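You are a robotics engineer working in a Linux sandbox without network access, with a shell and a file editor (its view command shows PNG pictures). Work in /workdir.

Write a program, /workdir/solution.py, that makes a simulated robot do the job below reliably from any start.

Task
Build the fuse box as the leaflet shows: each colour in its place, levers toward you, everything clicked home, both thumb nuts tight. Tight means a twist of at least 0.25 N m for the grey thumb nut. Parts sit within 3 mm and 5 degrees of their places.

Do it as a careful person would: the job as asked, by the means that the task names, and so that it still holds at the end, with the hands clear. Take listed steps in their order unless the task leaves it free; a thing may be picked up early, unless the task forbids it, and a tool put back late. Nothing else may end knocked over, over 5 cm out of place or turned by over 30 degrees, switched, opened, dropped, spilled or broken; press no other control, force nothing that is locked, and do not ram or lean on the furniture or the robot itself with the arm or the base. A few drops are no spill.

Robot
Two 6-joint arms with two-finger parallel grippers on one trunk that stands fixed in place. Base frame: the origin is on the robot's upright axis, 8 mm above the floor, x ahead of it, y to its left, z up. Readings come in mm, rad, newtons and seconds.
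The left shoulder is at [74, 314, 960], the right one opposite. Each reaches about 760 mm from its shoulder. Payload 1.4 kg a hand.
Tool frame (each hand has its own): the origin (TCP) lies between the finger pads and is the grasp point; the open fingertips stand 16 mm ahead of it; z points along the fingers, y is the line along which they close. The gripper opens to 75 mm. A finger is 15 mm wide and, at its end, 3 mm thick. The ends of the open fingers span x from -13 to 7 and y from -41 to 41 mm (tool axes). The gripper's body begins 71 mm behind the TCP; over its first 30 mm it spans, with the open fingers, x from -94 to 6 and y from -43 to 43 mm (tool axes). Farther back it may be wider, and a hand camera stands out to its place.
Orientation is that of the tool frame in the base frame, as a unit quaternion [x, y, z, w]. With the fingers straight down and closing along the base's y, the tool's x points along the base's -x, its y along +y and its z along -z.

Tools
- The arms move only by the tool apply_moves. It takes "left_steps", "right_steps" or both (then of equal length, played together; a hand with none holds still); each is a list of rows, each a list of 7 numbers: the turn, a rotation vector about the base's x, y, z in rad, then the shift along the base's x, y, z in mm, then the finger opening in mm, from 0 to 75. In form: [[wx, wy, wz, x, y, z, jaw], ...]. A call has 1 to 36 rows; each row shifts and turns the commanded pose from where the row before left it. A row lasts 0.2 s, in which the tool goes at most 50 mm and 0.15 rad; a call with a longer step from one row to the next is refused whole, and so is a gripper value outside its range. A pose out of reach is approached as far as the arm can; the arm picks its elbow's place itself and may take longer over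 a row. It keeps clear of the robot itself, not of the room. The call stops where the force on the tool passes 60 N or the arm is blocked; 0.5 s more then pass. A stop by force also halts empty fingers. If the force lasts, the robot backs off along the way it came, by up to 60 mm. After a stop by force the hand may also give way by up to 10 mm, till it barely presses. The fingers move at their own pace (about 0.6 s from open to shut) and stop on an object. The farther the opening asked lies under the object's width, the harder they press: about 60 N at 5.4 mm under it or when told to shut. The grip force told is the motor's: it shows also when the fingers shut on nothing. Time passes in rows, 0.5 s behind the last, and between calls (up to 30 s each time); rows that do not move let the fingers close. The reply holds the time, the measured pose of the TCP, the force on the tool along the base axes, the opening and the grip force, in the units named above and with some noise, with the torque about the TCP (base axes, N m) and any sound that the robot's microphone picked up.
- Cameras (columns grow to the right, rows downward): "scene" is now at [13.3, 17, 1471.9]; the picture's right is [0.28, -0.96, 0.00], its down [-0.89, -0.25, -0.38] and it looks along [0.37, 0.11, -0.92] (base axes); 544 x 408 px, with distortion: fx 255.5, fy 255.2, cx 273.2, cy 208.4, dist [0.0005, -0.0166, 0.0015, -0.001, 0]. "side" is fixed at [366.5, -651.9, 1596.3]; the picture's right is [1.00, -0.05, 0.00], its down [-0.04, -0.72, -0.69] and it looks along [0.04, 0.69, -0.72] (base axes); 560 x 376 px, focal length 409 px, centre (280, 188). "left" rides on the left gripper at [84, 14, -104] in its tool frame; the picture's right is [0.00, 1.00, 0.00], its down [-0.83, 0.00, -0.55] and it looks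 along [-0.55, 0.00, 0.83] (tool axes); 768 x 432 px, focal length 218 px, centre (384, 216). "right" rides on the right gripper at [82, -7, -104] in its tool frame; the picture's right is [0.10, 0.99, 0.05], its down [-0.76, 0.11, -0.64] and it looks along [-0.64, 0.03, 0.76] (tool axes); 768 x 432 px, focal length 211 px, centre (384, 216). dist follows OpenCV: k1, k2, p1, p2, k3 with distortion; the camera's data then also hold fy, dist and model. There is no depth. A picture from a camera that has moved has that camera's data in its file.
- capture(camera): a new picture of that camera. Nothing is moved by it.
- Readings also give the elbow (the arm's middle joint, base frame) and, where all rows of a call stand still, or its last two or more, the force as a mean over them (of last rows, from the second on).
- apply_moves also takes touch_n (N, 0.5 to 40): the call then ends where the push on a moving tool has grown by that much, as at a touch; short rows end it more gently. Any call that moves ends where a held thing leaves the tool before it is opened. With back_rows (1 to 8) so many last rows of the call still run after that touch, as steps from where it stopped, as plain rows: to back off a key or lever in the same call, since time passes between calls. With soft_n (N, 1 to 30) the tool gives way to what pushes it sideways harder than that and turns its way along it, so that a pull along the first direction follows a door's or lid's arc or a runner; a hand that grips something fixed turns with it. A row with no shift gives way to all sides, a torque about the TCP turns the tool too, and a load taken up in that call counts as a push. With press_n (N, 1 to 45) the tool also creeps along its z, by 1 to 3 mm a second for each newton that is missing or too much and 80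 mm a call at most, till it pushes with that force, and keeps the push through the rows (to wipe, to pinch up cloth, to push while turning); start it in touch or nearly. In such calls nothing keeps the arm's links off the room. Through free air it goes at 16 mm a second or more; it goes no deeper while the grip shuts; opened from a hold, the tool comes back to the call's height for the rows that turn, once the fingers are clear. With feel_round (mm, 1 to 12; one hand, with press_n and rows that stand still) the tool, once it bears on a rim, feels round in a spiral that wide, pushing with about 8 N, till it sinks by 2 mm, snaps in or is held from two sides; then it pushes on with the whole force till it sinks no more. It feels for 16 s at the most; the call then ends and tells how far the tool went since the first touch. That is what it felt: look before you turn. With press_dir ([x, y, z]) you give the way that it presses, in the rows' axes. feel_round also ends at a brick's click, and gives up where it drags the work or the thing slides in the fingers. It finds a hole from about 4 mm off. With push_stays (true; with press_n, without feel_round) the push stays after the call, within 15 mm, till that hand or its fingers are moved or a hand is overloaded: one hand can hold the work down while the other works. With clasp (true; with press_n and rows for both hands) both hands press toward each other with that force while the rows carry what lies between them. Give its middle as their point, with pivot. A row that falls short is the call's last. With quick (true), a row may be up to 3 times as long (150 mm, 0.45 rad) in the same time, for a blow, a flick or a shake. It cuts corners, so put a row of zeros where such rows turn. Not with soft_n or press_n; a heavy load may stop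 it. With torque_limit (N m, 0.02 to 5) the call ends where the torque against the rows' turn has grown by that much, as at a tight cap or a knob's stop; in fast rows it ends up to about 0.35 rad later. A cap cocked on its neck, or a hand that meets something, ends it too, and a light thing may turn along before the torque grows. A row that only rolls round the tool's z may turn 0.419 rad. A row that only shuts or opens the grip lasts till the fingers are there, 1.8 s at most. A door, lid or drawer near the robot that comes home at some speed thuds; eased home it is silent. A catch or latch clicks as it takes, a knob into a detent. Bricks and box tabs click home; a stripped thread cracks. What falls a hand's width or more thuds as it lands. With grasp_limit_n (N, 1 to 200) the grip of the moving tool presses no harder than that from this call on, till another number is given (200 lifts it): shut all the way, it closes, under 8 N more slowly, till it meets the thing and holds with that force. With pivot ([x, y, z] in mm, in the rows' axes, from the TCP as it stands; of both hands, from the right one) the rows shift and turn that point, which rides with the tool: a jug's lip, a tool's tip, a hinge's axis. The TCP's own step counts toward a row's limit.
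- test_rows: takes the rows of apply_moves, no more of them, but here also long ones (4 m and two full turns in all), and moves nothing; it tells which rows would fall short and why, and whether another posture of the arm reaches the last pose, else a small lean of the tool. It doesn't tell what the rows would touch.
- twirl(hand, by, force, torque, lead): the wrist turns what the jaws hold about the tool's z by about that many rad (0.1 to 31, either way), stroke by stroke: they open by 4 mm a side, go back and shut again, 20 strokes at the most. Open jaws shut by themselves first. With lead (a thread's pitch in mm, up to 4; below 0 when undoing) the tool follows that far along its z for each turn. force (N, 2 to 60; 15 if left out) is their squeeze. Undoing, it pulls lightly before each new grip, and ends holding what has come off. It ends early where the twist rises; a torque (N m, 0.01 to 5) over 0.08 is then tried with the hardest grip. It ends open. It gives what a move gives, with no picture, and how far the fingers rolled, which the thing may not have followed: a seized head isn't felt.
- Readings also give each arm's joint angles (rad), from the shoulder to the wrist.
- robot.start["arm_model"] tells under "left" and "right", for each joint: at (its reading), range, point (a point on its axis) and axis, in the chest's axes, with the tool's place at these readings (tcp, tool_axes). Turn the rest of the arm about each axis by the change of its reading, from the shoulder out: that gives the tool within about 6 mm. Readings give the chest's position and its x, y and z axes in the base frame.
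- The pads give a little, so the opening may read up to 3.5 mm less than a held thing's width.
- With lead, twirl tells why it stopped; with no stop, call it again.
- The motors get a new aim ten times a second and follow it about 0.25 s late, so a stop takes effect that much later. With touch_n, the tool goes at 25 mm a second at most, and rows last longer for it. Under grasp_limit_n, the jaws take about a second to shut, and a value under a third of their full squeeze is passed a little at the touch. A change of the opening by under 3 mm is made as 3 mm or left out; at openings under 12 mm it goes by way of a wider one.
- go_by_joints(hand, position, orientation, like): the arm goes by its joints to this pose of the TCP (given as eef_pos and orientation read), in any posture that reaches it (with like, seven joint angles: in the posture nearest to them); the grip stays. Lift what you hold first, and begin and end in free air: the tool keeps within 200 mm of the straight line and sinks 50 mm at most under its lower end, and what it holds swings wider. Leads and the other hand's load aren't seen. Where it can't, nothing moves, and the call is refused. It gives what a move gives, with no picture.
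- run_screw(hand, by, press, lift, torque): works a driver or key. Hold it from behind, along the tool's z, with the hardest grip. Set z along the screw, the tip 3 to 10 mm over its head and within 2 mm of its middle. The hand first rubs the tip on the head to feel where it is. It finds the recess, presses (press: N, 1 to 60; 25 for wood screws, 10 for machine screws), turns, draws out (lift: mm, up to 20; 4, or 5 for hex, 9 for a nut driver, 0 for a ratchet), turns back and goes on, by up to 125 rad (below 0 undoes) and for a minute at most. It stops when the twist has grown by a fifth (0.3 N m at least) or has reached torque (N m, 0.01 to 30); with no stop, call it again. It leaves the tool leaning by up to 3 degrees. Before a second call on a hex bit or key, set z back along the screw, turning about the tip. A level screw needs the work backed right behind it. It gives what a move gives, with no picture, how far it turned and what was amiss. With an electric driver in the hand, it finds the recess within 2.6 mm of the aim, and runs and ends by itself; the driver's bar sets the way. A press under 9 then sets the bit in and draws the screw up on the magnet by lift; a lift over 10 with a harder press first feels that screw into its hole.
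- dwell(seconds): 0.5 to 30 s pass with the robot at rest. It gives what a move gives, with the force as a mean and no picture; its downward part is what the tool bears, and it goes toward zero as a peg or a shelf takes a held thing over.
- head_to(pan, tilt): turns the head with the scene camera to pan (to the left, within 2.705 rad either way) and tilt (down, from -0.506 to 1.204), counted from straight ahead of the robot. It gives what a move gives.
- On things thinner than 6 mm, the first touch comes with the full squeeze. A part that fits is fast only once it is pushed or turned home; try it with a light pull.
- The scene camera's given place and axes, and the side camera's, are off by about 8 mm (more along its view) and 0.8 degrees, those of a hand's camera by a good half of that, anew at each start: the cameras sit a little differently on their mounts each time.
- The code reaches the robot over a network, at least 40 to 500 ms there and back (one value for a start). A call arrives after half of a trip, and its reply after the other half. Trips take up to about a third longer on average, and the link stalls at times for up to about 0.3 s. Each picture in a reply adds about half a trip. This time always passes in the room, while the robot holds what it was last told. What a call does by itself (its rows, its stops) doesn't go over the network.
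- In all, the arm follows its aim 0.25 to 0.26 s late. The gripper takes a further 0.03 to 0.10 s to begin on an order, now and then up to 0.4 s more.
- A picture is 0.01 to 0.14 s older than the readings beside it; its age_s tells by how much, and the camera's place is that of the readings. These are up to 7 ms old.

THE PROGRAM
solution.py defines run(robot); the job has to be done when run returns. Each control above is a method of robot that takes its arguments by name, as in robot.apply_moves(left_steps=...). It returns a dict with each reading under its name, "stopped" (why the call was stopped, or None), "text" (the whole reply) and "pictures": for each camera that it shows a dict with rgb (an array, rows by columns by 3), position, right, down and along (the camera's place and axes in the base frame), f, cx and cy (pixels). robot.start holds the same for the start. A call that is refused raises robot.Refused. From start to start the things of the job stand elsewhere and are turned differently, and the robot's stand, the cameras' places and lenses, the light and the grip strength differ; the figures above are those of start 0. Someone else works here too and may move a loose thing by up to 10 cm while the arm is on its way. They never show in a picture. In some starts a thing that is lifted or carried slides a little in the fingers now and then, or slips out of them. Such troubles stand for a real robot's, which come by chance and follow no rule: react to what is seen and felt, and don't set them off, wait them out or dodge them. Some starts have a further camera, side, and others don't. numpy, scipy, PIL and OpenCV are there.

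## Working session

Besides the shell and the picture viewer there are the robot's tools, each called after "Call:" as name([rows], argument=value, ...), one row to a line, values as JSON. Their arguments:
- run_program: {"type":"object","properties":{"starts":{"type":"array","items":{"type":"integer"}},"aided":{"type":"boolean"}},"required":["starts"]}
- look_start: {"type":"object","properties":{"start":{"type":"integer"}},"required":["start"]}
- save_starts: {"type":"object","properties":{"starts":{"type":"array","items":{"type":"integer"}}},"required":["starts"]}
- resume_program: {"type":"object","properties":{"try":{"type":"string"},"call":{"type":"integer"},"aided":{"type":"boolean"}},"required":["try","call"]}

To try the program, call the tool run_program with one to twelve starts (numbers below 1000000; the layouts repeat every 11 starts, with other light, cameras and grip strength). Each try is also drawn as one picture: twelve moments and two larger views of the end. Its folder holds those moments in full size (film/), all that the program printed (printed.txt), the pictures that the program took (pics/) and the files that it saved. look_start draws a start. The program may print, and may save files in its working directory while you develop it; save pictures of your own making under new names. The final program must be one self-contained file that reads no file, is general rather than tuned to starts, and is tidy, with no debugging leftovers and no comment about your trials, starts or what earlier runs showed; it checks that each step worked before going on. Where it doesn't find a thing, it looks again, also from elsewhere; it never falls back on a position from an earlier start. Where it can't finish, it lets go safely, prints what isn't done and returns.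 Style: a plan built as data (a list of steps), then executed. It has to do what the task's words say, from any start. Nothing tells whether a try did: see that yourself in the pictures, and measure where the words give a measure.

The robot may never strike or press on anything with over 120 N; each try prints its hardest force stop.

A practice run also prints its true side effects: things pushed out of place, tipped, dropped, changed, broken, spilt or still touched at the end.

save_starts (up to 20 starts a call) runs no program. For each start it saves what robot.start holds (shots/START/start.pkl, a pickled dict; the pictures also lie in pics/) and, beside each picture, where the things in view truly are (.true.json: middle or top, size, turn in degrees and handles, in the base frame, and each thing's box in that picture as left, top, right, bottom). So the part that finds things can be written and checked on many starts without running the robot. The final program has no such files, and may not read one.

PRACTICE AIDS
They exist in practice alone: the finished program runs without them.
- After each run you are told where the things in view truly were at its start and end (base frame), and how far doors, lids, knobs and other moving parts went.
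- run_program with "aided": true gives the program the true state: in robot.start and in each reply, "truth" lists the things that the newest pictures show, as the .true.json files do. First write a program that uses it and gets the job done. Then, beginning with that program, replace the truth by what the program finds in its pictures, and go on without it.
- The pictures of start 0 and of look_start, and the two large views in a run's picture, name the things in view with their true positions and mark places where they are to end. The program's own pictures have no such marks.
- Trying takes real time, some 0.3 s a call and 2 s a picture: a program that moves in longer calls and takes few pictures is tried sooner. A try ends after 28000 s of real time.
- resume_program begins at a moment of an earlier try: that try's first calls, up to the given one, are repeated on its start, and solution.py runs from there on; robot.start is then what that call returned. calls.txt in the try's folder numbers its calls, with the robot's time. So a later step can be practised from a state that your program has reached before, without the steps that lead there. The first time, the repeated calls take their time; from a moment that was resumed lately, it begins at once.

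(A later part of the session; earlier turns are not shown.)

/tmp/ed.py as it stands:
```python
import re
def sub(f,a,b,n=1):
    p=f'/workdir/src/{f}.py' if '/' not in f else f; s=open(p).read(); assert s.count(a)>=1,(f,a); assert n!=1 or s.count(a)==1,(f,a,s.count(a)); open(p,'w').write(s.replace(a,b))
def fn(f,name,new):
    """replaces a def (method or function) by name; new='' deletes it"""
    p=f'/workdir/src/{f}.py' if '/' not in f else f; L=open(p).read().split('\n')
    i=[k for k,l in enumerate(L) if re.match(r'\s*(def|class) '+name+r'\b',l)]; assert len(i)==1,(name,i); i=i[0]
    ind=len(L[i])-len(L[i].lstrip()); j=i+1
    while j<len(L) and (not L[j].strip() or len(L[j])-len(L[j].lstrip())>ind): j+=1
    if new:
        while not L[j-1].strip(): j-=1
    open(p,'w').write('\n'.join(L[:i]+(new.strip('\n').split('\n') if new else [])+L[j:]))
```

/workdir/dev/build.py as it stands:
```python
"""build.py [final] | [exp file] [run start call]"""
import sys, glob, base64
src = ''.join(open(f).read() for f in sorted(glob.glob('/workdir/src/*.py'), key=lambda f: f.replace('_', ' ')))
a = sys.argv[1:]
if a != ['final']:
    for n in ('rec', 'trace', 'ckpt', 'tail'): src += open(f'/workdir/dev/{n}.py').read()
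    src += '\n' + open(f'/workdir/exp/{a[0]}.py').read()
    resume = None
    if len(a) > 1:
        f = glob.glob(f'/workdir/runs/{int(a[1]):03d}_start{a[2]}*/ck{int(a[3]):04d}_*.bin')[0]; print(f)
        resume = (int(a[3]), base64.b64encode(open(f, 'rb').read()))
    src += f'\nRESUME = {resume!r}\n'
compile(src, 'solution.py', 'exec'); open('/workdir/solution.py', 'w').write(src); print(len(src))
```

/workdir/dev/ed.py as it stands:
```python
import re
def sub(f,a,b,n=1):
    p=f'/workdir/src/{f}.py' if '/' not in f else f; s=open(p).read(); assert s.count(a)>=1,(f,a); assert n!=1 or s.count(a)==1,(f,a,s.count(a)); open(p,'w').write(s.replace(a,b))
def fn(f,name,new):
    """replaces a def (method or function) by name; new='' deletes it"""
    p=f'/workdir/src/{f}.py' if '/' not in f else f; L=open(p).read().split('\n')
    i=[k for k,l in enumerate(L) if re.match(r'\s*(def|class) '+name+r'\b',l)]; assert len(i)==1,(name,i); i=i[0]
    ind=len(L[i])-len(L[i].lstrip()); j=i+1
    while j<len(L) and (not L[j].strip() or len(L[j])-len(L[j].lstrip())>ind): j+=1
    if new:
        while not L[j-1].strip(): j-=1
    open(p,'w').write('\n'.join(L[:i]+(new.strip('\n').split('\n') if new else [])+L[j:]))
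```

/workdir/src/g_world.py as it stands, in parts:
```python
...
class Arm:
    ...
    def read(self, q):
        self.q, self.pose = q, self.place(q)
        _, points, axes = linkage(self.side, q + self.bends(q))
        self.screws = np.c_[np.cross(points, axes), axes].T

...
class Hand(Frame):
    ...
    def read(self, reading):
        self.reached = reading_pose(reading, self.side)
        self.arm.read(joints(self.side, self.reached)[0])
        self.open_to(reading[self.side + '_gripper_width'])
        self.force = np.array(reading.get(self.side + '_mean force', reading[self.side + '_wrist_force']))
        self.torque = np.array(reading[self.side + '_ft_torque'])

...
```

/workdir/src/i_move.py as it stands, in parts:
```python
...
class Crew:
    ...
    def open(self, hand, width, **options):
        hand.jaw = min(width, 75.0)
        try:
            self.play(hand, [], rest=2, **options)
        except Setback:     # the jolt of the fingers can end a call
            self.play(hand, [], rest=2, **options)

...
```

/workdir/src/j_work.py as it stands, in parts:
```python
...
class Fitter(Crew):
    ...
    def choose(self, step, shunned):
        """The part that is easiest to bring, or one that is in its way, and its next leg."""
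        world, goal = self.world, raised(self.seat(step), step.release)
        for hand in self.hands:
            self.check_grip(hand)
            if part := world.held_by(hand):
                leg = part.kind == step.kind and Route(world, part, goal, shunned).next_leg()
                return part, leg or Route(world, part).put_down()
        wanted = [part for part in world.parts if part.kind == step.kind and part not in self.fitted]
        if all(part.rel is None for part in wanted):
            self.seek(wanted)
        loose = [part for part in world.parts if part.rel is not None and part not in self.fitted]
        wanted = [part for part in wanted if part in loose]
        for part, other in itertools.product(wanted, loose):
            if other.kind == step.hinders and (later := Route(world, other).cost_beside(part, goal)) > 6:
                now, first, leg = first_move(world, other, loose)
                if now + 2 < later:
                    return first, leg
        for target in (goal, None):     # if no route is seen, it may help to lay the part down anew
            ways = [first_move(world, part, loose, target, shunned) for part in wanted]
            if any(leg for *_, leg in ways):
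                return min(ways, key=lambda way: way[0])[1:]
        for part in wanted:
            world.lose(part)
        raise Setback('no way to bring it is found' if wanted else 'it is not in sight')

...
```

```bash
cd /workdir && cat src/h_plan.py
```

```text
# --------------------------------------------------------------------------------------------
# Free space, grasps and routes
# --------------------------------------------------------------------------------------------

MARGINS = ((1, 0), (2, 0), (4, 0), (7, 2), (8, 8), (16, 16))       # aside and up
BARE, SLIM, FAIR, SAFE, CLEAR, WIDE = range(6)


def skin(solids, spacing):
    """Points all over the faces of some solids."""
    points = []
    for low, high, _ in solids:
        sides = [(low[i - 1], low[i], high[i], high[i - 1]) for i in range(len(low))]
        for a, b, c, d in sides + [ring[::len(ring) // 4] for ring in (low, high)]:
            u, v = (np.linspace(0, 1, int(np.linalg.norm(ends, axis=1).max() / spacing) + 2)
                    for ends in ([b - a, c - d], [d - a, c - b]))
            u, v = u[:, None, None], v[:, None]
            points.append(((a + u * (b - a)) * (1 - v) + (d + u * (c - d)) * v).reshape(-1, 3))
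    return np.unique(np.vstack(points).round(1), axis=0).astype(np.float32)


@cache
def hand_points():
    """Groups of points on a shut hand: where, how they move with the opening, and which margins they want."""
    body = [block((-94, 6), 43, (-101, -71), 'hand'), block((0, 85), 15, (-121, -110), 'hand'),
            *moved(shift(85, 0, -105) @ turn('y', -36), [block(11, 23, (-24, -2), 'hand')]),
            drum(-44, 0, 29, (-130, -101), 'hand', 8), drum(-44, 0, 42, (-205, -130), 'hand', 8)]
    groups = [(skin(fingers_model(0, [0]), 3), 0.5, (BARE, SLIM, FAIR)),
              (skin(fingers_model(0, [1]), 5), 0.5, (BARE, SLIM, FAIR)),
              (skin(fingers_model(0, [2, 3]), 10), 0.5, (FAIR, CLEAR, CLEAR)),
              (skin(body, 16), 0, (SAFE, CLEAR, WIDE))]
    return [(points.T, np.sign(points[:, 1]) * np.float32(rate), margins) for points, rate, margins in groups]


WRIST_MOTOR = skin([drum(0, 0, 41, (0, 82), 'hand', 8)], 20)


def motor_poses(side, poses):
    """For tool poses: those of the wrist's motor, which stands out away from the arm's root."""
    axes, poses = linkage(side, joints(side, poses)[0])[2], poses @ shift(WRIST)
    poses[:, :3, :3] = np.stack([axes[:, 3], np.cross(axes[:, 3], axes[:, 4]), -axes[:, 4]], -1)
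    return poses


class Relief:
    """The heights of some items over a grid of 1 mm, grown by each of the margins."""

    def __init__(self, items, frame):
        self.into = inv(frame)
        corners = np.vstack([apply(self.into @ T, shape.corners) for shape, T in items])
        self.into = shift(*(20 - np.floor(corners.min(0)[:2])), 0) @ self.into
        heights = np.full((np.ptp(corners, axis=0)[:2] + 42).astype(int), -1e4, np.float32)
        for shape, T in items:
            corners, planes = apply(self.into @ T, shape.corners), shape.planes @ inv(self.into @ T)
            for s in range(len(shape.solids)):
                self._raise(heights, corners[slice(*shape.first_corner[s:s + 2])],
                            planes[slice(*shape.first_face[s:s + 2])])
        self.grown = [cv2.dilate(heights, np.ones((2 * aside + 1,) * 2, np.uint8)) + up for aside, up in MARGINS]

    @staticmethod
    def _raise(heights, corners, planes):
        (x0, y0, _), (x1, y1, _) = corners.min(0).astype(int), corners.max(0).astype(int) + 2
        x, y = np.ogrid[x0:x1, y0:y1]
        outline = cv2.convexHull(corners[:, :2].astype(np.float32))[:, 0]
        top = np.full((x1 - x0, y1 - y0), corners[:, 2].max(), np.float32)
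        for a, b, c, d in planes[planes[:, 2] > 0.2]:
            np.minimum(top, -a / c * x - (b * y + d) / c, out=top)
        for (ax, ay), (bx, by) in zip(outline, np.roll(outline, -1, 0)):
            top[(bx - ax) * (y - ay) < (by - ay) * (x - ax)] = -1e4
        np.maximum(heights[x0:x1, y0:y1], top, out=heights[x0:x1, y0:y1])

    def _over(self, points, margins):
        """For each margin, the heights over it of points given by pose, axis and point."""
        rows, columns = self.grown[0].shape
        x, y = (np.clip(points[:, k] + 0.5, 0, top - 1).astype(np.int32) for k, top in enumerate((rows, columns)))
        cell = x * columns + y
        return [points[:, 2] - self.grown[m].take(cell) for m in margins]

    def over(self, poses, points, margin):
        M = self.into @ poses
        return self._over(M[:, :3, :3] @ points.T + M[:, :3, 3:], [margin])[0]

    def cost(self, poses, openings, least=BARE):
        """How tight it is for a hand at each pose: zero if it is well clear, infinite if it would touch."""
        M, openings = (self.into @ poses)[:, :3].astype(np.float32), np.broadcast_to(np.float32(openings), len(poses))
        cost = np.zeros(len(poses))
        for points, rate, margins in hand_points():
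            left = np.flatnonzero(np.isfinite(cost))
            places = M[left, :, :3] @ points + M[left, :, 3:] + (M[left, :, 1] * openings[left, None])[..., None] * rate
            touch, tight, near = (h.min(1) for h in self._over(places, [max(m, least) for m in margins]))
            cost[left] += np.where(touch < 0, np.inf, 1.5 * (tight < 0) + 0.7 * (near < 0))
        for side in SIDES:
            left = np.flatnonzero(np.isfinite(cost))
            cost[left[self.over(motor_poses(side, poses[left]), WRIST_MOTOR, max(SAFE, least)).min(1) < 0]] = np.inf
        return cost


TIP = 14.8
PAD = np.array([[-5.9, TIP], [5.8, TIP], [7.6, 1.8], [-17.5, 1.8]])     # its outline in the tool's x and z
PAD_MIDDLE = np.array([-1.5, 0, 8.5])


class Grasps:
    """The ways to hold a kind of part: tool poses in its frame, with widths, openings and costs."""

    def __init__(self, kind, scale):
        self.shape = Shape(kind.solids, scale)
        found = [grasp for patch in kind.patches for grasp in self._on_patch(patch, scale, kind.slants)]
        self.poses, self.widths, self.skews, self.costs = map(np.array, zip(*found))
        self.openings = np.maximum(self.widths + 9, 15)
        self.points = self.poses[:, :3] @ [*PAD_MIDDLE, 1]
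        self.costs += kind.heft * np.linalg.norm(self.points - self.shape.middle, axis=1)

    @staticmethod
    def _on_patch(patch, scale, slants):
        ranges = np.array([span(patch.x), span(patch.y), span(patch.z)]) * scale
        axis = 'xyz'.index(patch.axis)
        plane, width = [(axis + 1) % 3, (axis + 2) % 3], np.ptp(ranges[axis])
        pad = np.mgrid[-17:8, -0.5:TIP:1].reshape(2, -1).T
        pad = pad[(pad[:, 0] > 0.9 * pad[:, 1] - 19.1) & (pad[:, 0] < 7.9 - 0.14 * pad[:, 1])]
        sizes = np.ptp(ranges[plane], axis=1)
        enough = min(70, 0.25 * sizes.prod(), 5 * sizes.min())
        for angle, sign in itertools.product(np.arange(slants) * 2 * np.pi / slants, (-1, 1)):
            y, z = sign * np.eye(3)[axis], [np.cos(angle), np.sin(angle)] @ np.eye(3)[plane]
            R = np.c_[np.cross(y, z), y, z]
            choices = []
            for k in plane:
                size, ahead = np.ptp(ranges[k]), np.sign(z[k])
                count = 1 if size < 36 else 3 if size < 90 else 7
                spots = ranges[k].mean() + (np.arange(count) - count // 2) * (size - 16) / max(count - 1, 1)
                choices.append(list(spots - R[k] @ PAD_MIDDLE))
                if size < 36 and abs(z[k]) > 0.2:
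                    lead = (ahead * PAD @ R[k, ::2]).max()
                    depths = [size - 0.7, size - 2.5] if size < 15 else [7, 9, 11, 15] + [24] * int(abs(z[k]) < 0.8)
                    choices[-1] += [ranges[k].mean() + ahead * (depth - size / 2 - lead) for depth in depths]
            for place in itertools.product(*choices):
                on = pad @ R[plane][:, ::2].T + place
                on = on[((on > ranges[plane, 0]) & (on < ranges[plane, 1])).all(1)]
                if len(on) >= enough:
                    G = pose(R, ranges.mean(1))
                    G[plane, 3] = place
                    yield G, width, patch.skews, patch.cost + patch.fussy * np.sin(2 * angle) ** 2 + 150 / len(on)

    @cache
    def _open(self, up):
        R = pose(Rotation.align_vectors([UP], [up])[0].as_matrix())
        return np.isfinite(Relief([(self.shape, R)], np.eye(4)).cost(R @ self.poses, self.openings))

    def askew(self, T, degrees):
        """Tool poses and openings for a part at T, swung about a line through the pads where that is allowed."""
        tools, pads = T @ self.poses, apply(T, self.points)
        for axis, direction in zip('xy', T[:3].T):
            some = self.skews == axis
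            tools[some, :3, :3] = spin(direction * degrees * DEG) @ tools[some, :3, :3]
        tools[:, :3, 3] = pads - tools[:, :3, :3] @ PAD_MIDDLE
        return tools, self.openings + (self.skews == 'y') * 14 * abs(np.tan(degrees * DEG))

    def open_at(self, T):
        """Which grasps can be reached from above, as far as the part itself goes, when it has this pose."""
        k = np.argmax(abs(T[2, :3]))
        return self._open(tuple(np.eye(3)[k] * np.sign(T[2, k]))) & (self.poses[:, :3, 2] @ T[2, :3] < -0.2)


@cache
def grasps_of(kind, scale):
    return Grasps(KINDS[kind], scale)


def note_slide(part):
    """Tells whether a part sits in the fingers otherwise than planned, and if so, plans with it as it sits."""
    distance, angle = apart(inv(part.rel) @ shift(PAD_MIDDLE), part.hold @ shift(PAD_MIDDLE))
    if slid := distance > 4 or angle > 7:
        part.hold = inv(part.rel)
    return slid


def flat_pose(world, part):
    """A part's pose, set exactly on the ground, if it is seen to lie there on its broadest face."""
    T, size = part.pose, part.shape.high - part.shape.low
    normal = T[:3, size.argmin()] * np.sign(T[2, size.argmin()])
    centre = np.r_[part.centre[:2], world.ground(part.centre)[0] + size.min() / 2]
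    flat = pose(spin(np.cross(normal, UP)) @ T[:3, :3], centre) @ shift(-part.shape.middle)
    return flat if normal[2] > 0.98 and abs(apply(flat - T, part.shape.corners)[:, 2]).max() < 5 else None


def raised(T, height):
    return shift(0, 0, height) @ T


def reach_cost(hand, poses):
    q, margin = hand.reach(poses)
    return np.where((margin > 1) & (np.sin(q[..., 4]) > 0.3), 10 / np.maximum(margin, 1), np.inf)


BALLS = np.array([[-2, 0, 5, 16], [-10, 0, -20, 23], [-20, 0, -50, 33], [-38, 0, -86, 69], [-42, 0, -160, 66],
                  [80, 0, -105, 28]], float)     # centres and radii of balls that hold a hand


def hand_balls(poses):
    return [(poses[:, :3] @ [x, y, z, 1], radius) for x, y, z, radius in BALLS]


def arm_balls(side, poses):
    points = linkage(side, joints(side, poses)[0])[1]
    return hand_balls(poses) + [(points[:, 2] + k / 5 * (points[:, 3] - points[:, 2]), radius)
                                for k, radius in enumerate((75, 55, 50, 58, 78, 82))]


def least_gap(first, second):
    """The least distance between two sets of balls, for each pair of their poses."""
    return np.min([cdist(a, b) - r - s for a, r in first for b, s in second], axis=0)


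@dataclass
class Leg:
    """One action on a part's way: 'drag', 'pick', 'lay', 'pass' or 'fit'."""
    action: str
    pose: np.ndarray = None     # of the part; for 'fit' it is counted from the part's place
    hand: Hand = None           # the hand that takes it
    grasp: int = None
    skew: float = 0.0
    tool: np.ndarray = None     # the tool's pose on it, and the way by which it is dragged
    way: np.ndarray = None
    cost: float = 0.0
    then: 'Leg' = None          # what follows if the part comes to sit in the fingers as meant


class Route:
    """Finds the next leg for a part toward a goal, or with none, into a hand.

    A hold is a hand and a grasp; costs are arrays over all holds."""
    LAY, PASS = 6.0, 14.0

    def __init__(self, world, part, goal=None, shunned=(), without=()):
        self.world, self.part, self.goal, self.kind = world, part, goal, KINDS[part.kind]
        self.grasps, self.hands = grasps_of(part.kind, world.scale), list(world.hands.values())
        self.relief, self.poses = world.relief([part, *without]), self.grasps.poses.copy()
        self.taking = self.grasps.costs + np.zeros((2, 1))
        for hand, grasp in shunned:
            self.taking[self.hands.index(hand)] += 4 * np.exp(-self.unlike(self.poses[grasp]) / 15)
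        flat = flat_pose(world, part)
        self.held, self.flat, self.place = None, flat is not None, part.pose if flat is None else flat
        if part.parent in self.hands:
            self.held = self.hands.index(part.parent), part.grasp
            note_slide(part)
            self.poses[part.grasp] = part.hold

    def unlike(self, G):
        return np.linalg.norm((self.poses - G)[:, :3] * [30, 30, 30, 1], axis=(1, 2))

    def at(self, T, relief, skew=None):
        """The cost of each hold when the part has this pose."""
        cost, some = np.full((2, len(self.poses)), np.inf), self.grasps.open_at(T)
        tools, openings = T @ self.poses, self.grasps.openings
        if skew is not None:
            tools, openings = self.grasps.askew(T, skew)
            tools, some = off_ground(self.world, tools, openings), some & ((self.grasps.skews != '') | (skew == 0))
        if self.held:
            own = tools[self.held[1]]
            some[self.held[1]] = own[2, 2] < -0.1 and abs(own[2, 1]) < 0.45
        some = np.flatnonzero(some)
        for i, hand in enumerate(self.hands):
            cost[i, some] = np.maximum(reach_cost(hand, tools[some]), reach_cost(hand, raised(tools[some], 35)))
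        if relief:
            some = np.flatnonzero(np.isfinite(cost).any(0))
            cost[:, some] += np.maximum(relief.cost(tools[some], openings[some]), relief.cost(tools[some], self.grasps.widths[some]))
        return cost + 1.5 * (1 + tools[:, 2, 2])

    def pick_ups(self, place, skews=(0, -6, 6, -13, 13, -20, 20, -27, 27, -34, 34)):
        """The ways to take the part from a place: its pose (or a twin), a skew, and the costs."""
        rates = np.where(self.grasps.skews == 'y', 0.025, 0.01)
        return [(place @ twin, skew, self.at(place @ twin, self.relief, skew) + self.taking + rates * skew ** 2)
                for twin in self.kind.twins for skew in (skews if any(self.grasps.skews) else [0])]

    def cost_beside(self, other, T):
        """The cost of taking the part from where it lies once another part stands at T."""
        relief = self.world.relief([self.part, other], [(other.shape, T)])
        return min((self.at(self.place @ twin, relief, 0) + self.taking).min() for twin in self.kind.twins)

    def slides(self):
        """The ways in which the part can slide over level ground, each in two stretches; short ones first."""
        shape, axes = self.part.shape, self.world.board.pose[:3, :2].T
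        foot = apply(self.place, skin([block(*zip(shape.low + 4, shape.high - 4), 'hand')], 8)) * [1, 1, 0]
        under = -self.relief.over(np.eye(4)[None], foot, BARE)[0]
        foot[:, 2] = max(self.world.ground(self.part.centre)[0], under.min())
        foot = foot[under < foot[:, 2] + 0.6]       # it may slide along what it lies against
        grid = np.moveaxis(np.mgrid[-70:71, -20:21], 0, -1) * 10
        poses = np.array([shift(step @ axes) for step in grid.reshape(-1, 2)])
        close, wide = (self.relief.over(poses, foot, margin).reshape(*grid.shape[:2], -1) for margin in (BARE, WIDE))
        overhang = (close > 2.5).mean(2)
        narrow = (close.min(2) > -0.6) & (overhang <= 1.1 * overhang[70, 20])
        roomy = narrow & (wide.min(2) > -16.6)

        def reached(free, axis):
            blocks = np.cumsum(~free, axis)
            return free & (blocks == blocks.take([free.shape[axis] // 2], axis))

        ways = []
        for first, second in ((0, 1), (1, 0)):
            ends = reached(narrow, first).take([narrow.shape[second] // 2], second) & (reached(roomy, second) | (grid[..., second] == 0))
            ways += [(end[first] * axes[first], end[second] * axes[second]) for end in grid[ends] if end[first] and not (end % 20).any()]
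        return sorted(ways, key=lambda way: np.linalg.norm(way, axis=1).sum())

    def drag(self, limit):
        """A leg that slides the part toward a place where it is taken at a cost under the limit."""
        best = None
        for way in self.slides():
            cost = self.kind.drag * (1 + np.linalg.norm(way, axis=1).sum() / 180)
            if cost + self.taking.min() > limit:
                break
            cost += min(costs.min() for *_, costs in self.pick_ups(shift(sum(way)) @ self.place, (0, -20, 20)))
            leg = cost < limit and self.fingertip_leg(way[0])
            if leg:
                best, limit, leg.cost = leg, cost, cost + self.LAY
        return best

    def fingertip_leg(self, way):
        """The leg in which a fingertip on the part's bulkiest solid draws it farthest along a straight way."""
        shape, T, legs = self.part.shape, self.place, []
        centre, half = (a[np.argmax(shape.boxes[1].prod(1))] for a in shape.boxes)
        length, ahead = min(np.linalg.norm(way), 200), unit(way)
        points = np.unique(centre + np.outer(np.linspace(-1, 1, 9), np.maximum(half - max(half.min(), 7), 0) * (half == half.max())), axis=0)
        height = np.ptp(apply(T, shape.corners)[:, 2])
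        points = apply(T, points) - np.clip(0.75 * height - 6, 0.8, 7) * ahead     # so that it does not tip over
        points = points[self.world.ground(points)[0] == self.world.ground(points)[0].max()]
        points[:, 2] -= Relief([(shape, T)], np.eye(4)).over(np.eye(4)[None], points, FAIR)[0]
        levers = points - apply(T, centre)
        swerves = abs(levers @ np.cross(UP, ahead)) / 12 + np.maximum(-levers @ ahead, 0) / 50
        for hand in self.hands:
            tools = np.vstack([on_tiptoe(facing(hand.side, point + ahead * length / 3) @ LEANS, point) for point in points])
            costs = np.repeat(swerves, len(LEANS))
            for distance in np.arange(0, length + 1, 10):
                poses = shift(ahead * distance) @ tools
                cost = np.maximum(reach_cost(hand, poses), reach_cost(hand, raised(poses, -12))) + 3 * (1 + tools[:, 2, 2])
                cost[np.isfinite(cost)] += self.relief.cost(poses[np.isfinite(cost)], 0, SLIM)
                tools, costs = tools[np.isfinite(cost)], np.maximum(cost, costs)[np.isfinite(cost)]
                tools, costs = tools[np.argsort(costs)[:600]], np.sort(costs)[:600]
                if distance and len(costs):
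                    legs.append(Leg('drag', T, hand, tool=tools[0], way=ahead * distance, cost=costs[0] + 8 * length / distance))
        return min(legs, key=lambda leg: leg.cost, default=None)

    def free_places(self, rest):
        """Poses on free level ground for the part, lying in this way."""
        shape, board = self.part.shape, self.world.board.pose
        spots = np.mgrid[250:520:20, -460:461:20, 0:1].reshape(3, -1).T.astype(float)
        spots[:, 2] = self.world.ground(spots)[0]
        poses = np.array([shift(spot) for spot in spots])
        ring = skin([drum(0, 0, min(shape.radius, 60) + 45, (30, 31), 'hand', 8)], 25)
        crowded = 90 * (self.relief.over(poses, ring, WIDE).min(1) < 0)
        foot = skin([block(*abs(apply(rest, shape.corners)[:, :2]).max(0), (0, 0), 'hand')], 12)
        for heading in range(0, 360, 30):
            poses[:, :3, :3] = (board @ turn('z', heading))[:3, :3]
            level = self.relief.over(poses, foot, CLEAR).min(1) > -9
            borne = self.relief.over(poses, foot * 0.9, BARE).max(1) < 1
            for anchor in ([350, 0], [360, 220], [360, -220]):
                cost = np.where(level & borne, np.linalg.norm(spots[:, :2] - anchor, axis=1) + crowded, np.inf)
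                if np.isfinite(cost.min()):
                    yield poses[np.argmin(cost)] @ rest

    def resting(self, turned):
        """The pose of the part, so turned, on level ground at the origin."""
        T = pose(turned[:3, :3]) @ shift(-self.part.shape.middle)
        return raised(T, -apply(T, self.part.shape.corners)[:, 2].min())

    def lay_bys(self):
        """Poses in which the part could be laid to be taken anew, with rough costs."""
        floor = Relief([(Shape([block(270, 270, (-9, 0), 'wood')]), np.eye(4))], np.eye(4))
        for rest in map(self.resting, self.kind.lays or self.kind.rests):
            low = floor.cost(rest @ self.poses, self.grasps.openings)
            yield from ((T, self.at(T, None) + low) for T in self.free_places(rest))

    def put_down(self):
        """A leg that lays a held part on free ground, as low as it can be brought, however it then falls."""
        hand, found = self.part.parent, []
        for pitch in range(-60, 46, 15):
            rest = self.resting(turn('y', 180 - pitch) @ self.part.rel)
            rest = raised(rest, max(2 - apply(rest @ inv(self.part.rel), hand.fingers.shape.corners)[:, 2].min(), 0))
            poses = np.array(list(self.free_places(rest))).reshape(-1, 4, 4)
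            tools = poses @ inv(self.part.rel)
            costs = reach_cost(hand, tools) + self.relief.cost(tools, hand.width + 9) + apply(rest, self.part.shape.middle)[2] / 3
            costs += 0.4 * (abs(poses[:, 1, 3]) < 100)      # the middle is where parts change hands
            found += [Leg('lay', T, cost=cost) for T, cost in zip(poses, costs)]
        if not found:
            raise Setback(f'there is no room to lay the {self.part.kind} down')
        return min(found, key=lambda leg: leg.cost)

    def passes(self, givers, value):
        """For the holds in `givers`: the cost onward if the other hand takes the part in the air, and how."""
        air = np.tile(shift(420, 0, self.world.board.pose[2, 3] + 190), (500, 1, 1))
        air[:, :3, :3] = Rotation.random(len(air), random_state=0).as_matrix()
        air = air @ shift(-self.part.shape.middle)
        cost, legs = np.full(value.shape, np.inf), {}
        for i, j in ((0, 1), (1, 0)):
            onward = value[j] + self.taking[j]
            gives, takes = np.flatnonzero(givers[i]), np.argsort(onward)[:min(300, np.isfinite(onward).sum())]
            if not len(gives) or not len(takes):
                continue
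            ease = []
            for hand, some in ((self.hands[i], gives), (self.hands[j], takes)):
                tools = air[:, None] @ self.poses[some]
                inward = -np.sign(ROOT[hand.side][1]) * tools[..., 1, 2]
                easy = (tools[..., 2, 2] < -0.15) & (inward > 0.1) & (tools[..., 0, :] @ [*WRIST - 60 * UP, 1] > 240)
                for back in (0, 60):
                    easy[easy] = reach_cost(hand, tools[easy] @ shift(0, 0, -back)) < 0.4
                ease.append(easy)
            common = ease[0].T.astype(np.float32) @ ease[1]
            room = least_gap(hand_balls(self.poses[gives]), hand_balls(self.poses[takes]))
            total = np.where((common > 0) & (room > 3), onward[takes] + 15 / np.maximum(room, 3) + 2 / (common + 1), np.inf)
            for a, b in enumerate(total.argmin(1)):
                cost[i, gives[a]] = total[a, b] + self.PASS
                legs[i, gives[a]] = Leg('pass', air[np.argmax(ease[0][:, a] & ease[1][:, b])], self.hands[j], takes[b])
        return cost, legs

    def next_leg(self):
        pick_ups = [] if self.held else self.pick_ups(self.place)
        start = np.min([cost for *_, cost in pick_ups] + [self.taking + np.inf], axis=0)
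        if self.held:
            start[self.held] = 0
        elif start.min() > self.taking.min() + self.kind.drag + (2 if self.flat else 20) and (leg := self.drag(start.min())):
            return leg
        value, leg_for = min(self.stages(start), key=lambda stage: (start + stage[0]).min())
        hold = np.unravel_index(np.argmin(start + value), start.shape)
        if not np.isfinite((start + value)[hold]):
            return None
        if self.held:
            leg = leg_for(hold)
        else:
            T, skew, _ = min(pick_ups, key=lambda way: way[2][hold])
            leg = Leg('pick', T, self.hands[hold[0]], hold[1], skew, then=leg_for(hold))
        leg.cost = (start + value)[hold]
        return leg

    def stages(self, start):
        """The costs onward with ever more changes of hold, each with a function that tells the first leg."""
        if self.goal is None:
            return [(0, lambda hold: None)]
        off_middle = np.linalg.norm((self.grasps.points - self.part.shape.middle)[:, :2], axis=1)
        ends = np.array([self.at(self.goal @ twin, self.relief) for twin in self.kind.twins])
        ends += 0.03 * (off_middle - off_middle.min()) + 2 * (1 + self.poses[:, 2, 2])
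        value = ends.min(0)
        stages = [(value, lambda hold: Leg('fit', self.kind.twins[ends[:, hold[0], hold[1]].argmin()]))]
        if (start + value).min() > start.min() + value.min() + self.LAY or not np.isfinite((start + value).min()):
            stages += self.detours(start, value)
        return stages

    def detours(self, start, direct):
        """The stages in which the part is laid down and taken anew, or passed from hand to hand."""
        poses, costs = map(np.array, zip(*self.lay_bys()))
        checked, stages = set(), []

        def lay(value):
            while True:
                onward = (costs + value + self.taking).min((1, 2)) + self.LAY
                total = costs + onward[:, None, None]
                best = np.argmin((total + start).min((1, 2)))
                if best in checked:
                    stages.append((total.min(0), lambda hold: Leg('lay', poses[total[:, hold[0], hold[1]].argmin()])))
                    return np.minimum(value, total.min(0))
                checked.add(best)
                costs[best] = self.at(poses[best], self.relief)

        once = lay(direct)
        value = lay(once)
        if (start + value).min() > start.min() + direct.min() + self.PASS + self.LAY:
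            givers = np.isfinite(start) | np.isfinite(costs).any(0) & (self.taking < self.taking.min() + 5)
            cost, legs = self.passes(givers & (once > direct.min() + self.PASS), once)
            stages.append((cost, lambda hold: legs[hold]))
            lay(lay(np.minimum(value, cost)))
        return stages


def first_move(world, part, loose, goal=None, shunned=()):
    """The cost of bringing a part, and what to move first, by which leg: it may pay to clear loose neighbours away."""
    def plan(without):
        leg = Route(world, part, goal, shunned, without).next_leg()
        return leg.cost if leg else np.inf, part, leg

    own, loose = plan([]), [other for other in loose if other is not part]
    extent = 2.5 * part.shape.radius + (150 if own[0] < 2 * Route.PASS else 330)
    near = [other for other in loose if np.linalg.norm(other.centre - part.centre) + other.shape.radius < extent]
    if not near or own[0] < 2 * Route.LAY or (free := plan(near)[0]) + Route.LAY + 3 >= own[0]:
        return own
    for other in sorted(near, key=lambda other: -other.shape.radius):
        if plan([each for each in near if each is not other])[0] < free + 2:
            near.remove(other)
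    ways = [first_move(world, other, loose) for other in near]
    if not ways or (total := free + sum(Route.LAY + way[0] for way in ways)) >= own[0]:
        return own
    return total, *min(ways, key=lambda way: way[0])[1:]


def facing(side, point):
    """The tool at a point, fingers down, camera toward the arm's root."""
    x, y, _ = np.asarray(point) - ROOT[side]
    return shift(point) @ turn('z', np.arctan2(y, x) / DEG) @ turn('y', 180)


LEANS = np.array([turn('x', side) @ turn('y', -pitch) @ turn('z', roll) for side in (0, -12, 12, -24, 24)
                  for pitch in range(0, 65, 4) for roll in range(-105, 106, 15)])      # of a tool that faces a point


def lowest_tip(tools):
    """The point (tool frame) with which the shut fingertips would touch level ground."""
    return np.clip(-8 * tools[..., 2, :3], -1, 1) * [5.8, 2.4, 0] + TIP * UP


def on_tiptoe(tools, point):
    """The tool poses, shifted so that their shut fingertips touch a point."""
    tools = tools.copy()
    tools[:, :3, 3] = point - np.einsum('nij,nj->ni', tools[:, :3, :3], lowest_tip(tools))
    return tools


def off_ground(world, tools, openings):
    """The tool poses, raised a little where the fingertips would scrape."""
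    tools, cant = tools.copy(), abs(tools[:, 2, 1])
    tips = tools[:, 2, 3] + (tools[:, 2, :3:2] @ PAD.T).min(1) - cant * (openings / 2 + 3.4)
    tools[:, 2, 3] += np.clip(world.ground(tools[:, :3] @ [0, 0, TIP, 1])[0] + 0.2 - tips, 0, 1.5 + 12 * cant)
    return tools
```

```bash
cd /workdir && cp -r src bak/src_12 && python3 - <<'E'
exec(open('dev/ed.py').read())
sub('j_work','''                if now + 2 < later:
''','''                if now + (2 if first is other else now) < later:
''')
E
python3 dev/build.py all && cat src/i_move.py
```

```text
154238


# --------------------------------------------------------------------------------------------
# Moving and looking
# --------------------------------------------------------------------------------------------

TOUCH = 5.5     # N; an upward force over this is more than the joints' friction
DETOURS = [(0, 0), (60, 0), (0, 60), (60, 60), (120, 0), (0, 120), (120, 60)]   # toward the arm's root, away from the other hand


def between(A, B, mm, degrees=6.0):
    """Poses on the straight way from A to B, at most so far apart."""
    distance, angle = apart(A, B)
    count = int(max(distance / mm, angle / degrees)) + 1
    return [nudge(A, gap(A, B) * (k + 1) / count) for k in range(count)]


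def swing(side, a, b, mm=42.0, degrees=7.8):
    """Poses on the way from one set of joint angles to another, at most so far apart."""
    poses = linkage(side, np.linspace(a, b, 21))[0]
    distance, angle = np.max([apart(A, B) for A, B in zip(poses, poses[1:])], axis=0) * 20
    return list(linkage(side, np.linspace(a, b, int(max(distance / mm, angle / degrees)) + 2)[1:])[0])


class Crew:
    """The robot's two hands at work in the world."""

    def __init__(self, robot):
        self.robot, self.world = robot, World(robot.start)
        self.hands = list(self.world.hands.values())
        self.clicked = False        # whether the part in work has been heard to click home, and not to pop out since

    def other(self, hand):
        return self.hands[hand is self.hands[0]]

    def play(self, hand, aims, rest=1, slack=14, **options):
        """Leads the hand through these aims, which are poses as the arm reads them."""
        aims = [hand.aim] + [T for A, B in zip([hand.aim, *aims], aims) for T in between(A, B, 48, 8.4)]
        aims += aims[-1:] * rest
        rows = [[*np.roll(gap(A, B), 3).tolist(), float(hand.jaw)] for A, B in zip(aims, aims[1:])]
        for first in range(0, len(rows), 36):
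            hand.aim = aims[min(first + 36, len(rows))]
            self.send(hand, rows[first:first + 36], **options)
            loaded = braced(hand.side, hand.reached, hand.force[2] * UP, PAD_MIDDLE)
            if apart(hand.reached, hand.aim)[0] > slack + max(2.5 * abs(hand.force[2]), 1.3 * apart(hand.reached, loaded)[0]):
                self.send(hand, [[0] * 6 + rows[-1][6:]] * 3)
                pushed = braced(hand.side, hand.reached, hand.force, PAD_MIDDLE)
                hand.aim = min(hand.aim, loaded if hand.force[2] > TOUCH else hand.reached, key=lambda T: apart(T, pushed))
                raise Setback(f'the {hand.side} arm fell short')
        if np.linalg.norm(hand.force) < TOUCH:      # the robot's own sum of all rows drifts
            hand.aim = nudge(hand.aim, 0.15 * gap(hand.aim, hand.reached))

    def send(self, hand, rows, **options):
        reply = self.robot.apply_moves(**{hand.side + '_steps': rows}, **options)
        for sound in re.findall('snap|click|pop', reply['text'].partition('heard')[2]):
            self.clicked = sound != 'pop'
        for each in self.hands:
            each.read(reply)
            if reply['stopped']:
                each.aim = each.reached
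        if reply['stopped']:
            raise Setback(reply['stopped'].partition(';')[0])

    def open(self, hand, width, **options):
        hand.jaw = min(width, 75.0)
        try:
            self.play(hand, [], rest=2, **options)
        except Setback:     # the jolt of the fingers can end a call
            self.play(hand, [], rest=2, **options)

    def aim_for(self, hand, T, spare=0.6):
        """The aim that brings the tool truly to a pose, or as near to it as the arm reaches with a margin to spare."""
        for _ in range(60):
            q, margin = hand.reach(T)
            if margin > spare:
                return linkage(hand.side, q)[0]
            if (q > LOWEST + 0.02).all() and (q < HIGHEST - 0.02).all():
                T = shift((margin - spare - 0.5) * unit((apply(T, WRIST) - ROOT[hand.side]) * [1, 1, 0])) @ T
            else:
                q = np.clip(q, LOWEST + 0.04, HIGHEST - 0.04)
                T = nudge(T, gap(T, hand.arm.place(q) @ hand.rel) * [0, 0, 0, 0.3, 0.3, 0.3])
        raise Setback('a pose is out of reach')

    def aimed_pose(self, hand):
        """Where the tool would truly be if it were at its aim."""
        return hand.arm.place(joints(hand.side, hand.aim)[0]) @ hand.rel

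    def straight(self, hand, A, B, pace, spare=0.6):
        aims = [self.aim_for(hand, T, spare) for T in [A] + between(A, B, pace)]
        return [T for a, b in zip(aims, aims[1:]) for T in between(a, b, 40)]

    def line(self, hand, T, pace=20.0, **options):
        return self.play(hand, self.straight(hand, self.aimed_pose(hand), T, pace), **options)

    def step(self, hand, vector, pace=20.0, **options):
        return self.line(hand, shift(vector) @ self.aimed_pose(hand), pace, **options)

    def settle(self, hand, T, tolerance, points=None, tries=8):
        """Corrects the aim till the points (tool frame) are where this pose has them.  Returns their miss."""
        points = np.array([[0, -15, TIP], [0, 15, TIP]]) if points is None else points
        lags = []
        for attempt in range(tries + 1):
            miss = np.linalg.norm((apply(T, points) - apply(hand.pose, points)) * [1, 1, 0.5], axis=1).max()
            lags.append(np.linalg.norm(gap(hand.pose, self.aimed_pose(hand))[:2]))
            held_up = hand.force[2] > TOUCH or lags[-1] > lags[0] + 3.5
            if miss < tolerance * (1 + 0.05 * attempt) or attempt == tries or held_up:
                return miss
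            self.line(hand, nudge(self.aimed_pose(hand), gap(hand.pose, T) * (0.9 if miss > 2 else 0.65)))

    def room_between(self, hand, poses, sunk=0.0):
        """For each pose of a hand, about its distance from the other arm, even if that sinks so far.

        The robot keeps its arms apart as it reads them, so that counts as well as where they truly are."""
        other = self.other(hand)
        true = [poses, np.array([other.pose, raised(other.pose, -sunk)])]
        read = [linkage(each.side, each.reach(T)[0])[0] for each, T in zip((hand, other), true)]
        return np.min([least_gap(arm_balls(hand.side, A), arm_balls(other.side, B)) for A, B in (true, read)], axis=(0, 2))

    def free(self, hand, poses, relief):
        """Whether the hand, with what it holds, is well clear of everything at each pose."""
        poses, part = np.array(poses), self.world.held_by(hand)
        widths = [hand.width] if part else np.linspace(0, max(hand.jaw, hand.width), 3)
        clear = np.isfinite(sum(relief.cost(poses, width, CLEAR) for width in widths))
        if part:
            clear &= relief.over(poses @ part.rel, skin(part.shape.solids, 12), CLEAR).min(1) > 0
        return clear

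    def clear_above(self, hand, T, relief):
        """The lowest pose over T at which the hand is well clear."""
        poses = [raised(T, height) for height in range(0, 200, 4)]
        return poses[np.argmax(np.r_[self.free(hand, poses, relief)[:-1], True])]

    def way_to(self, hand, T, relief, sunk=0.0):
        """Aims that take the hand to a pose that is well clear, over what is in the way and round the other arm."""
        start = self.aimed_pose(hand)
        lifted = self.clear_above(hand, start, relief)
        rooms = self.room_between(hand, np.array([lifted, T]), sunk)
        enough = min(rooms[0] - 3, max(rooms[1] - 3, -5), 14 + sunk / 2)

        def detour(end, room, inward, aside, level):
            wrist = apply(end, WRIST)
            ways = unit(np.array([ROOT[hand.side] - wrist, wrist - apply(self.other(hand).pose, WRIST)]) * [1, 1, 0])
            return shift([inward, aside] @ ways * (room < 200) + max(level - end[2, 3], 0) * UP) @ end

        for sideways, extra in itertools.product(DETOURS, (-np.inf, 0, 25, 50, 80, 120, 170)):
            with suppress(Setback):
                level = max(lifted[2, 3], T[2, 3]) + extra
                A, B = (detour(end, room, *sideways, level) for end, room in zip((lifted, T), rooms))
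                up = self.straight(hand, start, lifted, 25) + self.straight(hand, lifted, A, 25, 2.7)
                a, b = (joints(hand.side, aim)[0] for aim in (up[-1], self.aim_for(hand, B, 2.7)))
                way = swing(hand.side, a + hand.arm.bends(a), b + hand.arm.bends(b), 10, 4)
                way = np.array(between(lifted, A, 10) + way + between(B, T, 10)[:-1])
                if self.room_between(hand, way, sunk).min() > enough:
                    free = self.free(hand, raised(way, 2), relief)
                    if free[min(np.argmax(free), 4):].all():
                        return up + swing(hand.side, a, b) + self.straight(hand, B, T, 25, 2.7)

    def travel(self, hand, T, relief):
        aims = self.way_to(hand, T, relief)
        if not aims:
            raise Setback(f'there is no free way for the {hand.side} hand')
        self.play(hand, aims)

    def park(self, hand):
        T = facing(hand.side, [240, 520 * np.sign(ROOT[hand.side][1]), 970])
        if apart(hand.aim, T)[0] > 60:
            self.travel(hand, T, self.world.relief())

    def photo(self, hand):
        view = View(self.robot.capture(camera=hand.side)['pictures'][hand.side])
        view.develop(hand.gain, hand.palette)
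        return view

    def look(self, hand, *things):
        """Takes a picture and corrects the estimates by it.  The things named may have slid."""
        view = self.photo(hand)
        self.world.enter(hand, view)
        self.world.take_bearings(hand, view)
        for thing in things:
            self.world.catch_up(view, thing)
        self.world.observe(hand, view)
        return view

    def search_for(self, part, view):
        view.own = [item for item in view.own if item[0] is not part.shape]
        return Search([view], self.world, [part])

    def examine(self, hand, part):
        """Looks at a part from near by, to make sure of where and which way round it is."""
        view = self.look(hand, part)
        search = self.search_for(part, view)
        if part.shown >= 25:
            if not isinstance(part.parent, Hand) and (part.support < 0.12 or search.has_moved(part)):
                self.world.lose(part)
                raise Setback(f'the {part.kind} is not where it was')
            if not self.make_out(search, part):
                raise Setback(f'the {part.kind} is not as it seemed')
        return view

    def make_out(self, search, part):
        """Adds what the views tell about how a part lies.  Tells whether the estimate stands."""
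        poses, odds = search.rivals(part)
        part.doubts = np.maximum(part.doubts + odds, -1)
        if part.doubts.max() > 0.02:
            T, part.doubts = poses[part.doubts.argmax()], np.array([-min(part.doubts.max(), 0.15)])
        elif (T := search.out_of_step(part)) is None:
            return True
        self.world.put(part, T, part.parent, spread(1.0, 40 / part.shape.radius))
        return False

    def vantage(self, hand, target, distance, relief, toward=UP, unlike=()):
        """A tool pose whose camera sees the target from about this distance and direction, and its cost."""
        turns = np.array([turn('x', side) @ turn('y', -pitch) @ turn('z', roll) for side in (-50, -25, 0, 25, 50)
                          for pitch in range(-15, 61, 15) for roll in range(-105, 106, 30)])
        rays = unit(np.array([[0, -0.3, 1], [-0.5, -0.25, 1], [0.5, -0.25, 1]]))
        factors = np.repeat([1, 1.25, 1.55, 1.9], len(rays))
        aims = apply(hand.camera.rel, np.tile(rays, (4, 1)) * distance * factors[:, None])
        poses = (facing(hand.side, target) @ turns[:, None] @ np.array([shift(-aim) for aim in aims])).reshape(-1, 4, 4)
        sight = (poses @ hand.camera.rel)[:, :3, 3] - target
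        cost = 3 * np.tile(factors, len(turns)) - 4 * unit(sight) @ unit(toward) + reach_cost(hand, poses) * 2
        cost += 0.15 * abs(hand.reach(poses)[0] - hand.arm.q).max(1)
        for view in unlike:
            cost += 2.5 * np.exp(-(np.linalg.norm(unit(sight) - unit(view.pose[:3, 3] - target), axis=1) / 0.5) ** 2)
        some = np.argsort(cost)[:min(600, np.isfinite(cost).sum())]
        line = target + unit(sight[some])[:, None] * np.arange(25, 150, 8)[:, None]
        cost[some] += 4 * (relief.over(np.eye(4)[None], line.reshape(-1, 3), BARE).reshape(len(some), -1).min(1) < 0)
        for centre, radius in zip(apply(self.other(hand).pose, BALLS[2:, :3]), BALLS[2:, 3]):
            cost[some] += 2 * (np.linalg.norm(line - centre, axis=2).min(1) < 0.8 * radius)
        return poses[some], cost[some]

    def look_at(self, hand, target, distance, blind=False, **wishes):
        """Brings the camera before a target.  `blind`: keeps over the height that any part may have."""
        self.go_before(hand, target, distance, blind, **wishes)
        return self.look(hand)

    def go_before(self, hand, target, distance, blind=False, **wishes):
        world = self.world
        poses, cost = self.vantage(hand, target, distance, world.relief(), **wishes)
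        extra = [(Shape([block(600, 330, (0, blind), 'unknown')]), world.board.pose)] if blind else []
        extra += [(part.shape, part.pose) for part in [world.held_by(self.other(hand))] if part]
        relief = world.relief(extra=extra)
        if not world.held_by(hand):
            hand.jaw = 15.0
        room = self.room_between(hand, poses, 25)
        cost += relief.cost(poses, 15, WIDE) + np.where(room > 32, 40 / np.maximum(room, 32), np.inf)
        for k in np.argsort(cost)[:min(40, np.isfinite(cost).sum()):8]:
            aims = self.way_to(hand, poses[k], relief, 25)
            if aims:
                return self.play(hand, aims)
        raise Setback('there is no place to look from')

    def find_kit(self):
        """Finds the box roughly with the head's camera."""
        world = self.world
        for pan in (None, 0, -0.4, 0.4):
            if pan is not None:
                self.robot.head_to(pan=pan, tilt=1.1)
            view = View(self.robot.capture(camera='scene')['pictures']['scene'])
            likeness, T = find_base(view, world.kit_shapes(), shift(480, 0, 748) @ turn('z', -90), 360, range(-40, 41, 4))
            if likeness > 0.45:
                world.put(world.board, T, None, spread(0, 0))
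                world.put(world.base, T, world.board, spread(0, 0))
                return world.doubt()
        raise Setback('the box is not in sight')

    def tour(self, hand):
        """The spots that a hand looks at in a survey, with distances and directions."""
        k = -np.sign(ROOT[hand.side][1])
        spots = [(0, 0, 330, 0.3, -0.6), (0, 0, 280, 0.9, 0), (0, 0, 280, -0.3, -0.6), (70, 190, 250, 0, 0),
                 (230, 130, 260, -0.3, -0.1), (380, 130, 260, 0.5, -0.2), (400, -30, 260, 0.4, -0.2),
                 (300, -40, 250, 0, -0.7), (200, -70, 250, -0.2, 0)]
        board = self.world.board.pose
        return [(apply(board, [k * x, y, 10]), distance, board[:3, :3] @ [k * a, b, 1]) for x, y, distance, a, b in spots]

    def survey(self):
        """Learns the arms' errors, the kit's size and colours, and where the parts lie."""
        world, taken = self.world, []
        for hand in self.hands:
            home = facing(hand.side, [240, 520 * np.sign(ROOT[hand.side][1]), 970])
            self.play(hand, swing(hand.side, joints(hand.side, hand.aim)[0], joints(hand.side, home)[0]))
        self.find_kit()
        for hand in self.hands:
            for number, (target, distance, toward) in enumerate(self.tour(hand)):
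                self.go_before(hand, target, distance, 95 if number else 130, toward=toward)
                view = self.photo(hand)
                world.enter(hand, view)
                if number == 0 or number < 3 and not world.base.seen:
                    world.assume(hand, world.base, find_base(view, world.kit_shapes(), world.base.pose, 90, range(-9, 10, 3))[1])
                world.observe(hand, view)
                taken.append((hand, hand.width, view))
            self.park(hand)
            hand.gain, hand.palette = learn_colours([view for each, _, view in taken if each is hand], world.items())
        world.doubt()
        for hand, width, view in taken:
            parked = hand.arm.q
            view.develop(hand.gain, hand.palette)
            hand.open_to(width)
            world.enter(hand, view)
            world.observe(hand, view)
            hand.arm.read(parked)
        world.fix_scale()
        search = Search([view for *_, view in taken], world)
        search.explain(world.items()[:-1])
        T, support = search.settle(Shape(leaflet_model(208, 'white')), world.scenery()[-1][1], (12, 12, 8, 5, 3))
        if support > 0.15:
            world.leaflet_rel = inv(world.board.pose) @ T
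        self.spot(search, world.parts)

    def spot(self, search, parts):
        """Finds these parts in the search's views.  Devices that lie on their side are told apart last."""
        world = self.world
        for lying in (False, True):
            for part in parts:
                kind = KINDS[part.kind]
                if part.rel is not None:
                    continue
                search.explain(world.items())
                rests = kind.rests[:1] if part.kind in ROW and not lying else kind.rests
                T = search.find(part, rests, kind.paints + ('white',) * (lying and part.kind in ROW), 0.35 if lying else 0.45)
                if T is not None:
                    world.put(part, T, world.board, spread(1.0, 40 / part.shape.radius))
                    part.doubts = np.array([kind.unlikeliness(T) - kind.unlikeliness(T @ A) for A in kind.look_alikes])
                    self.make_out(search, part)
```

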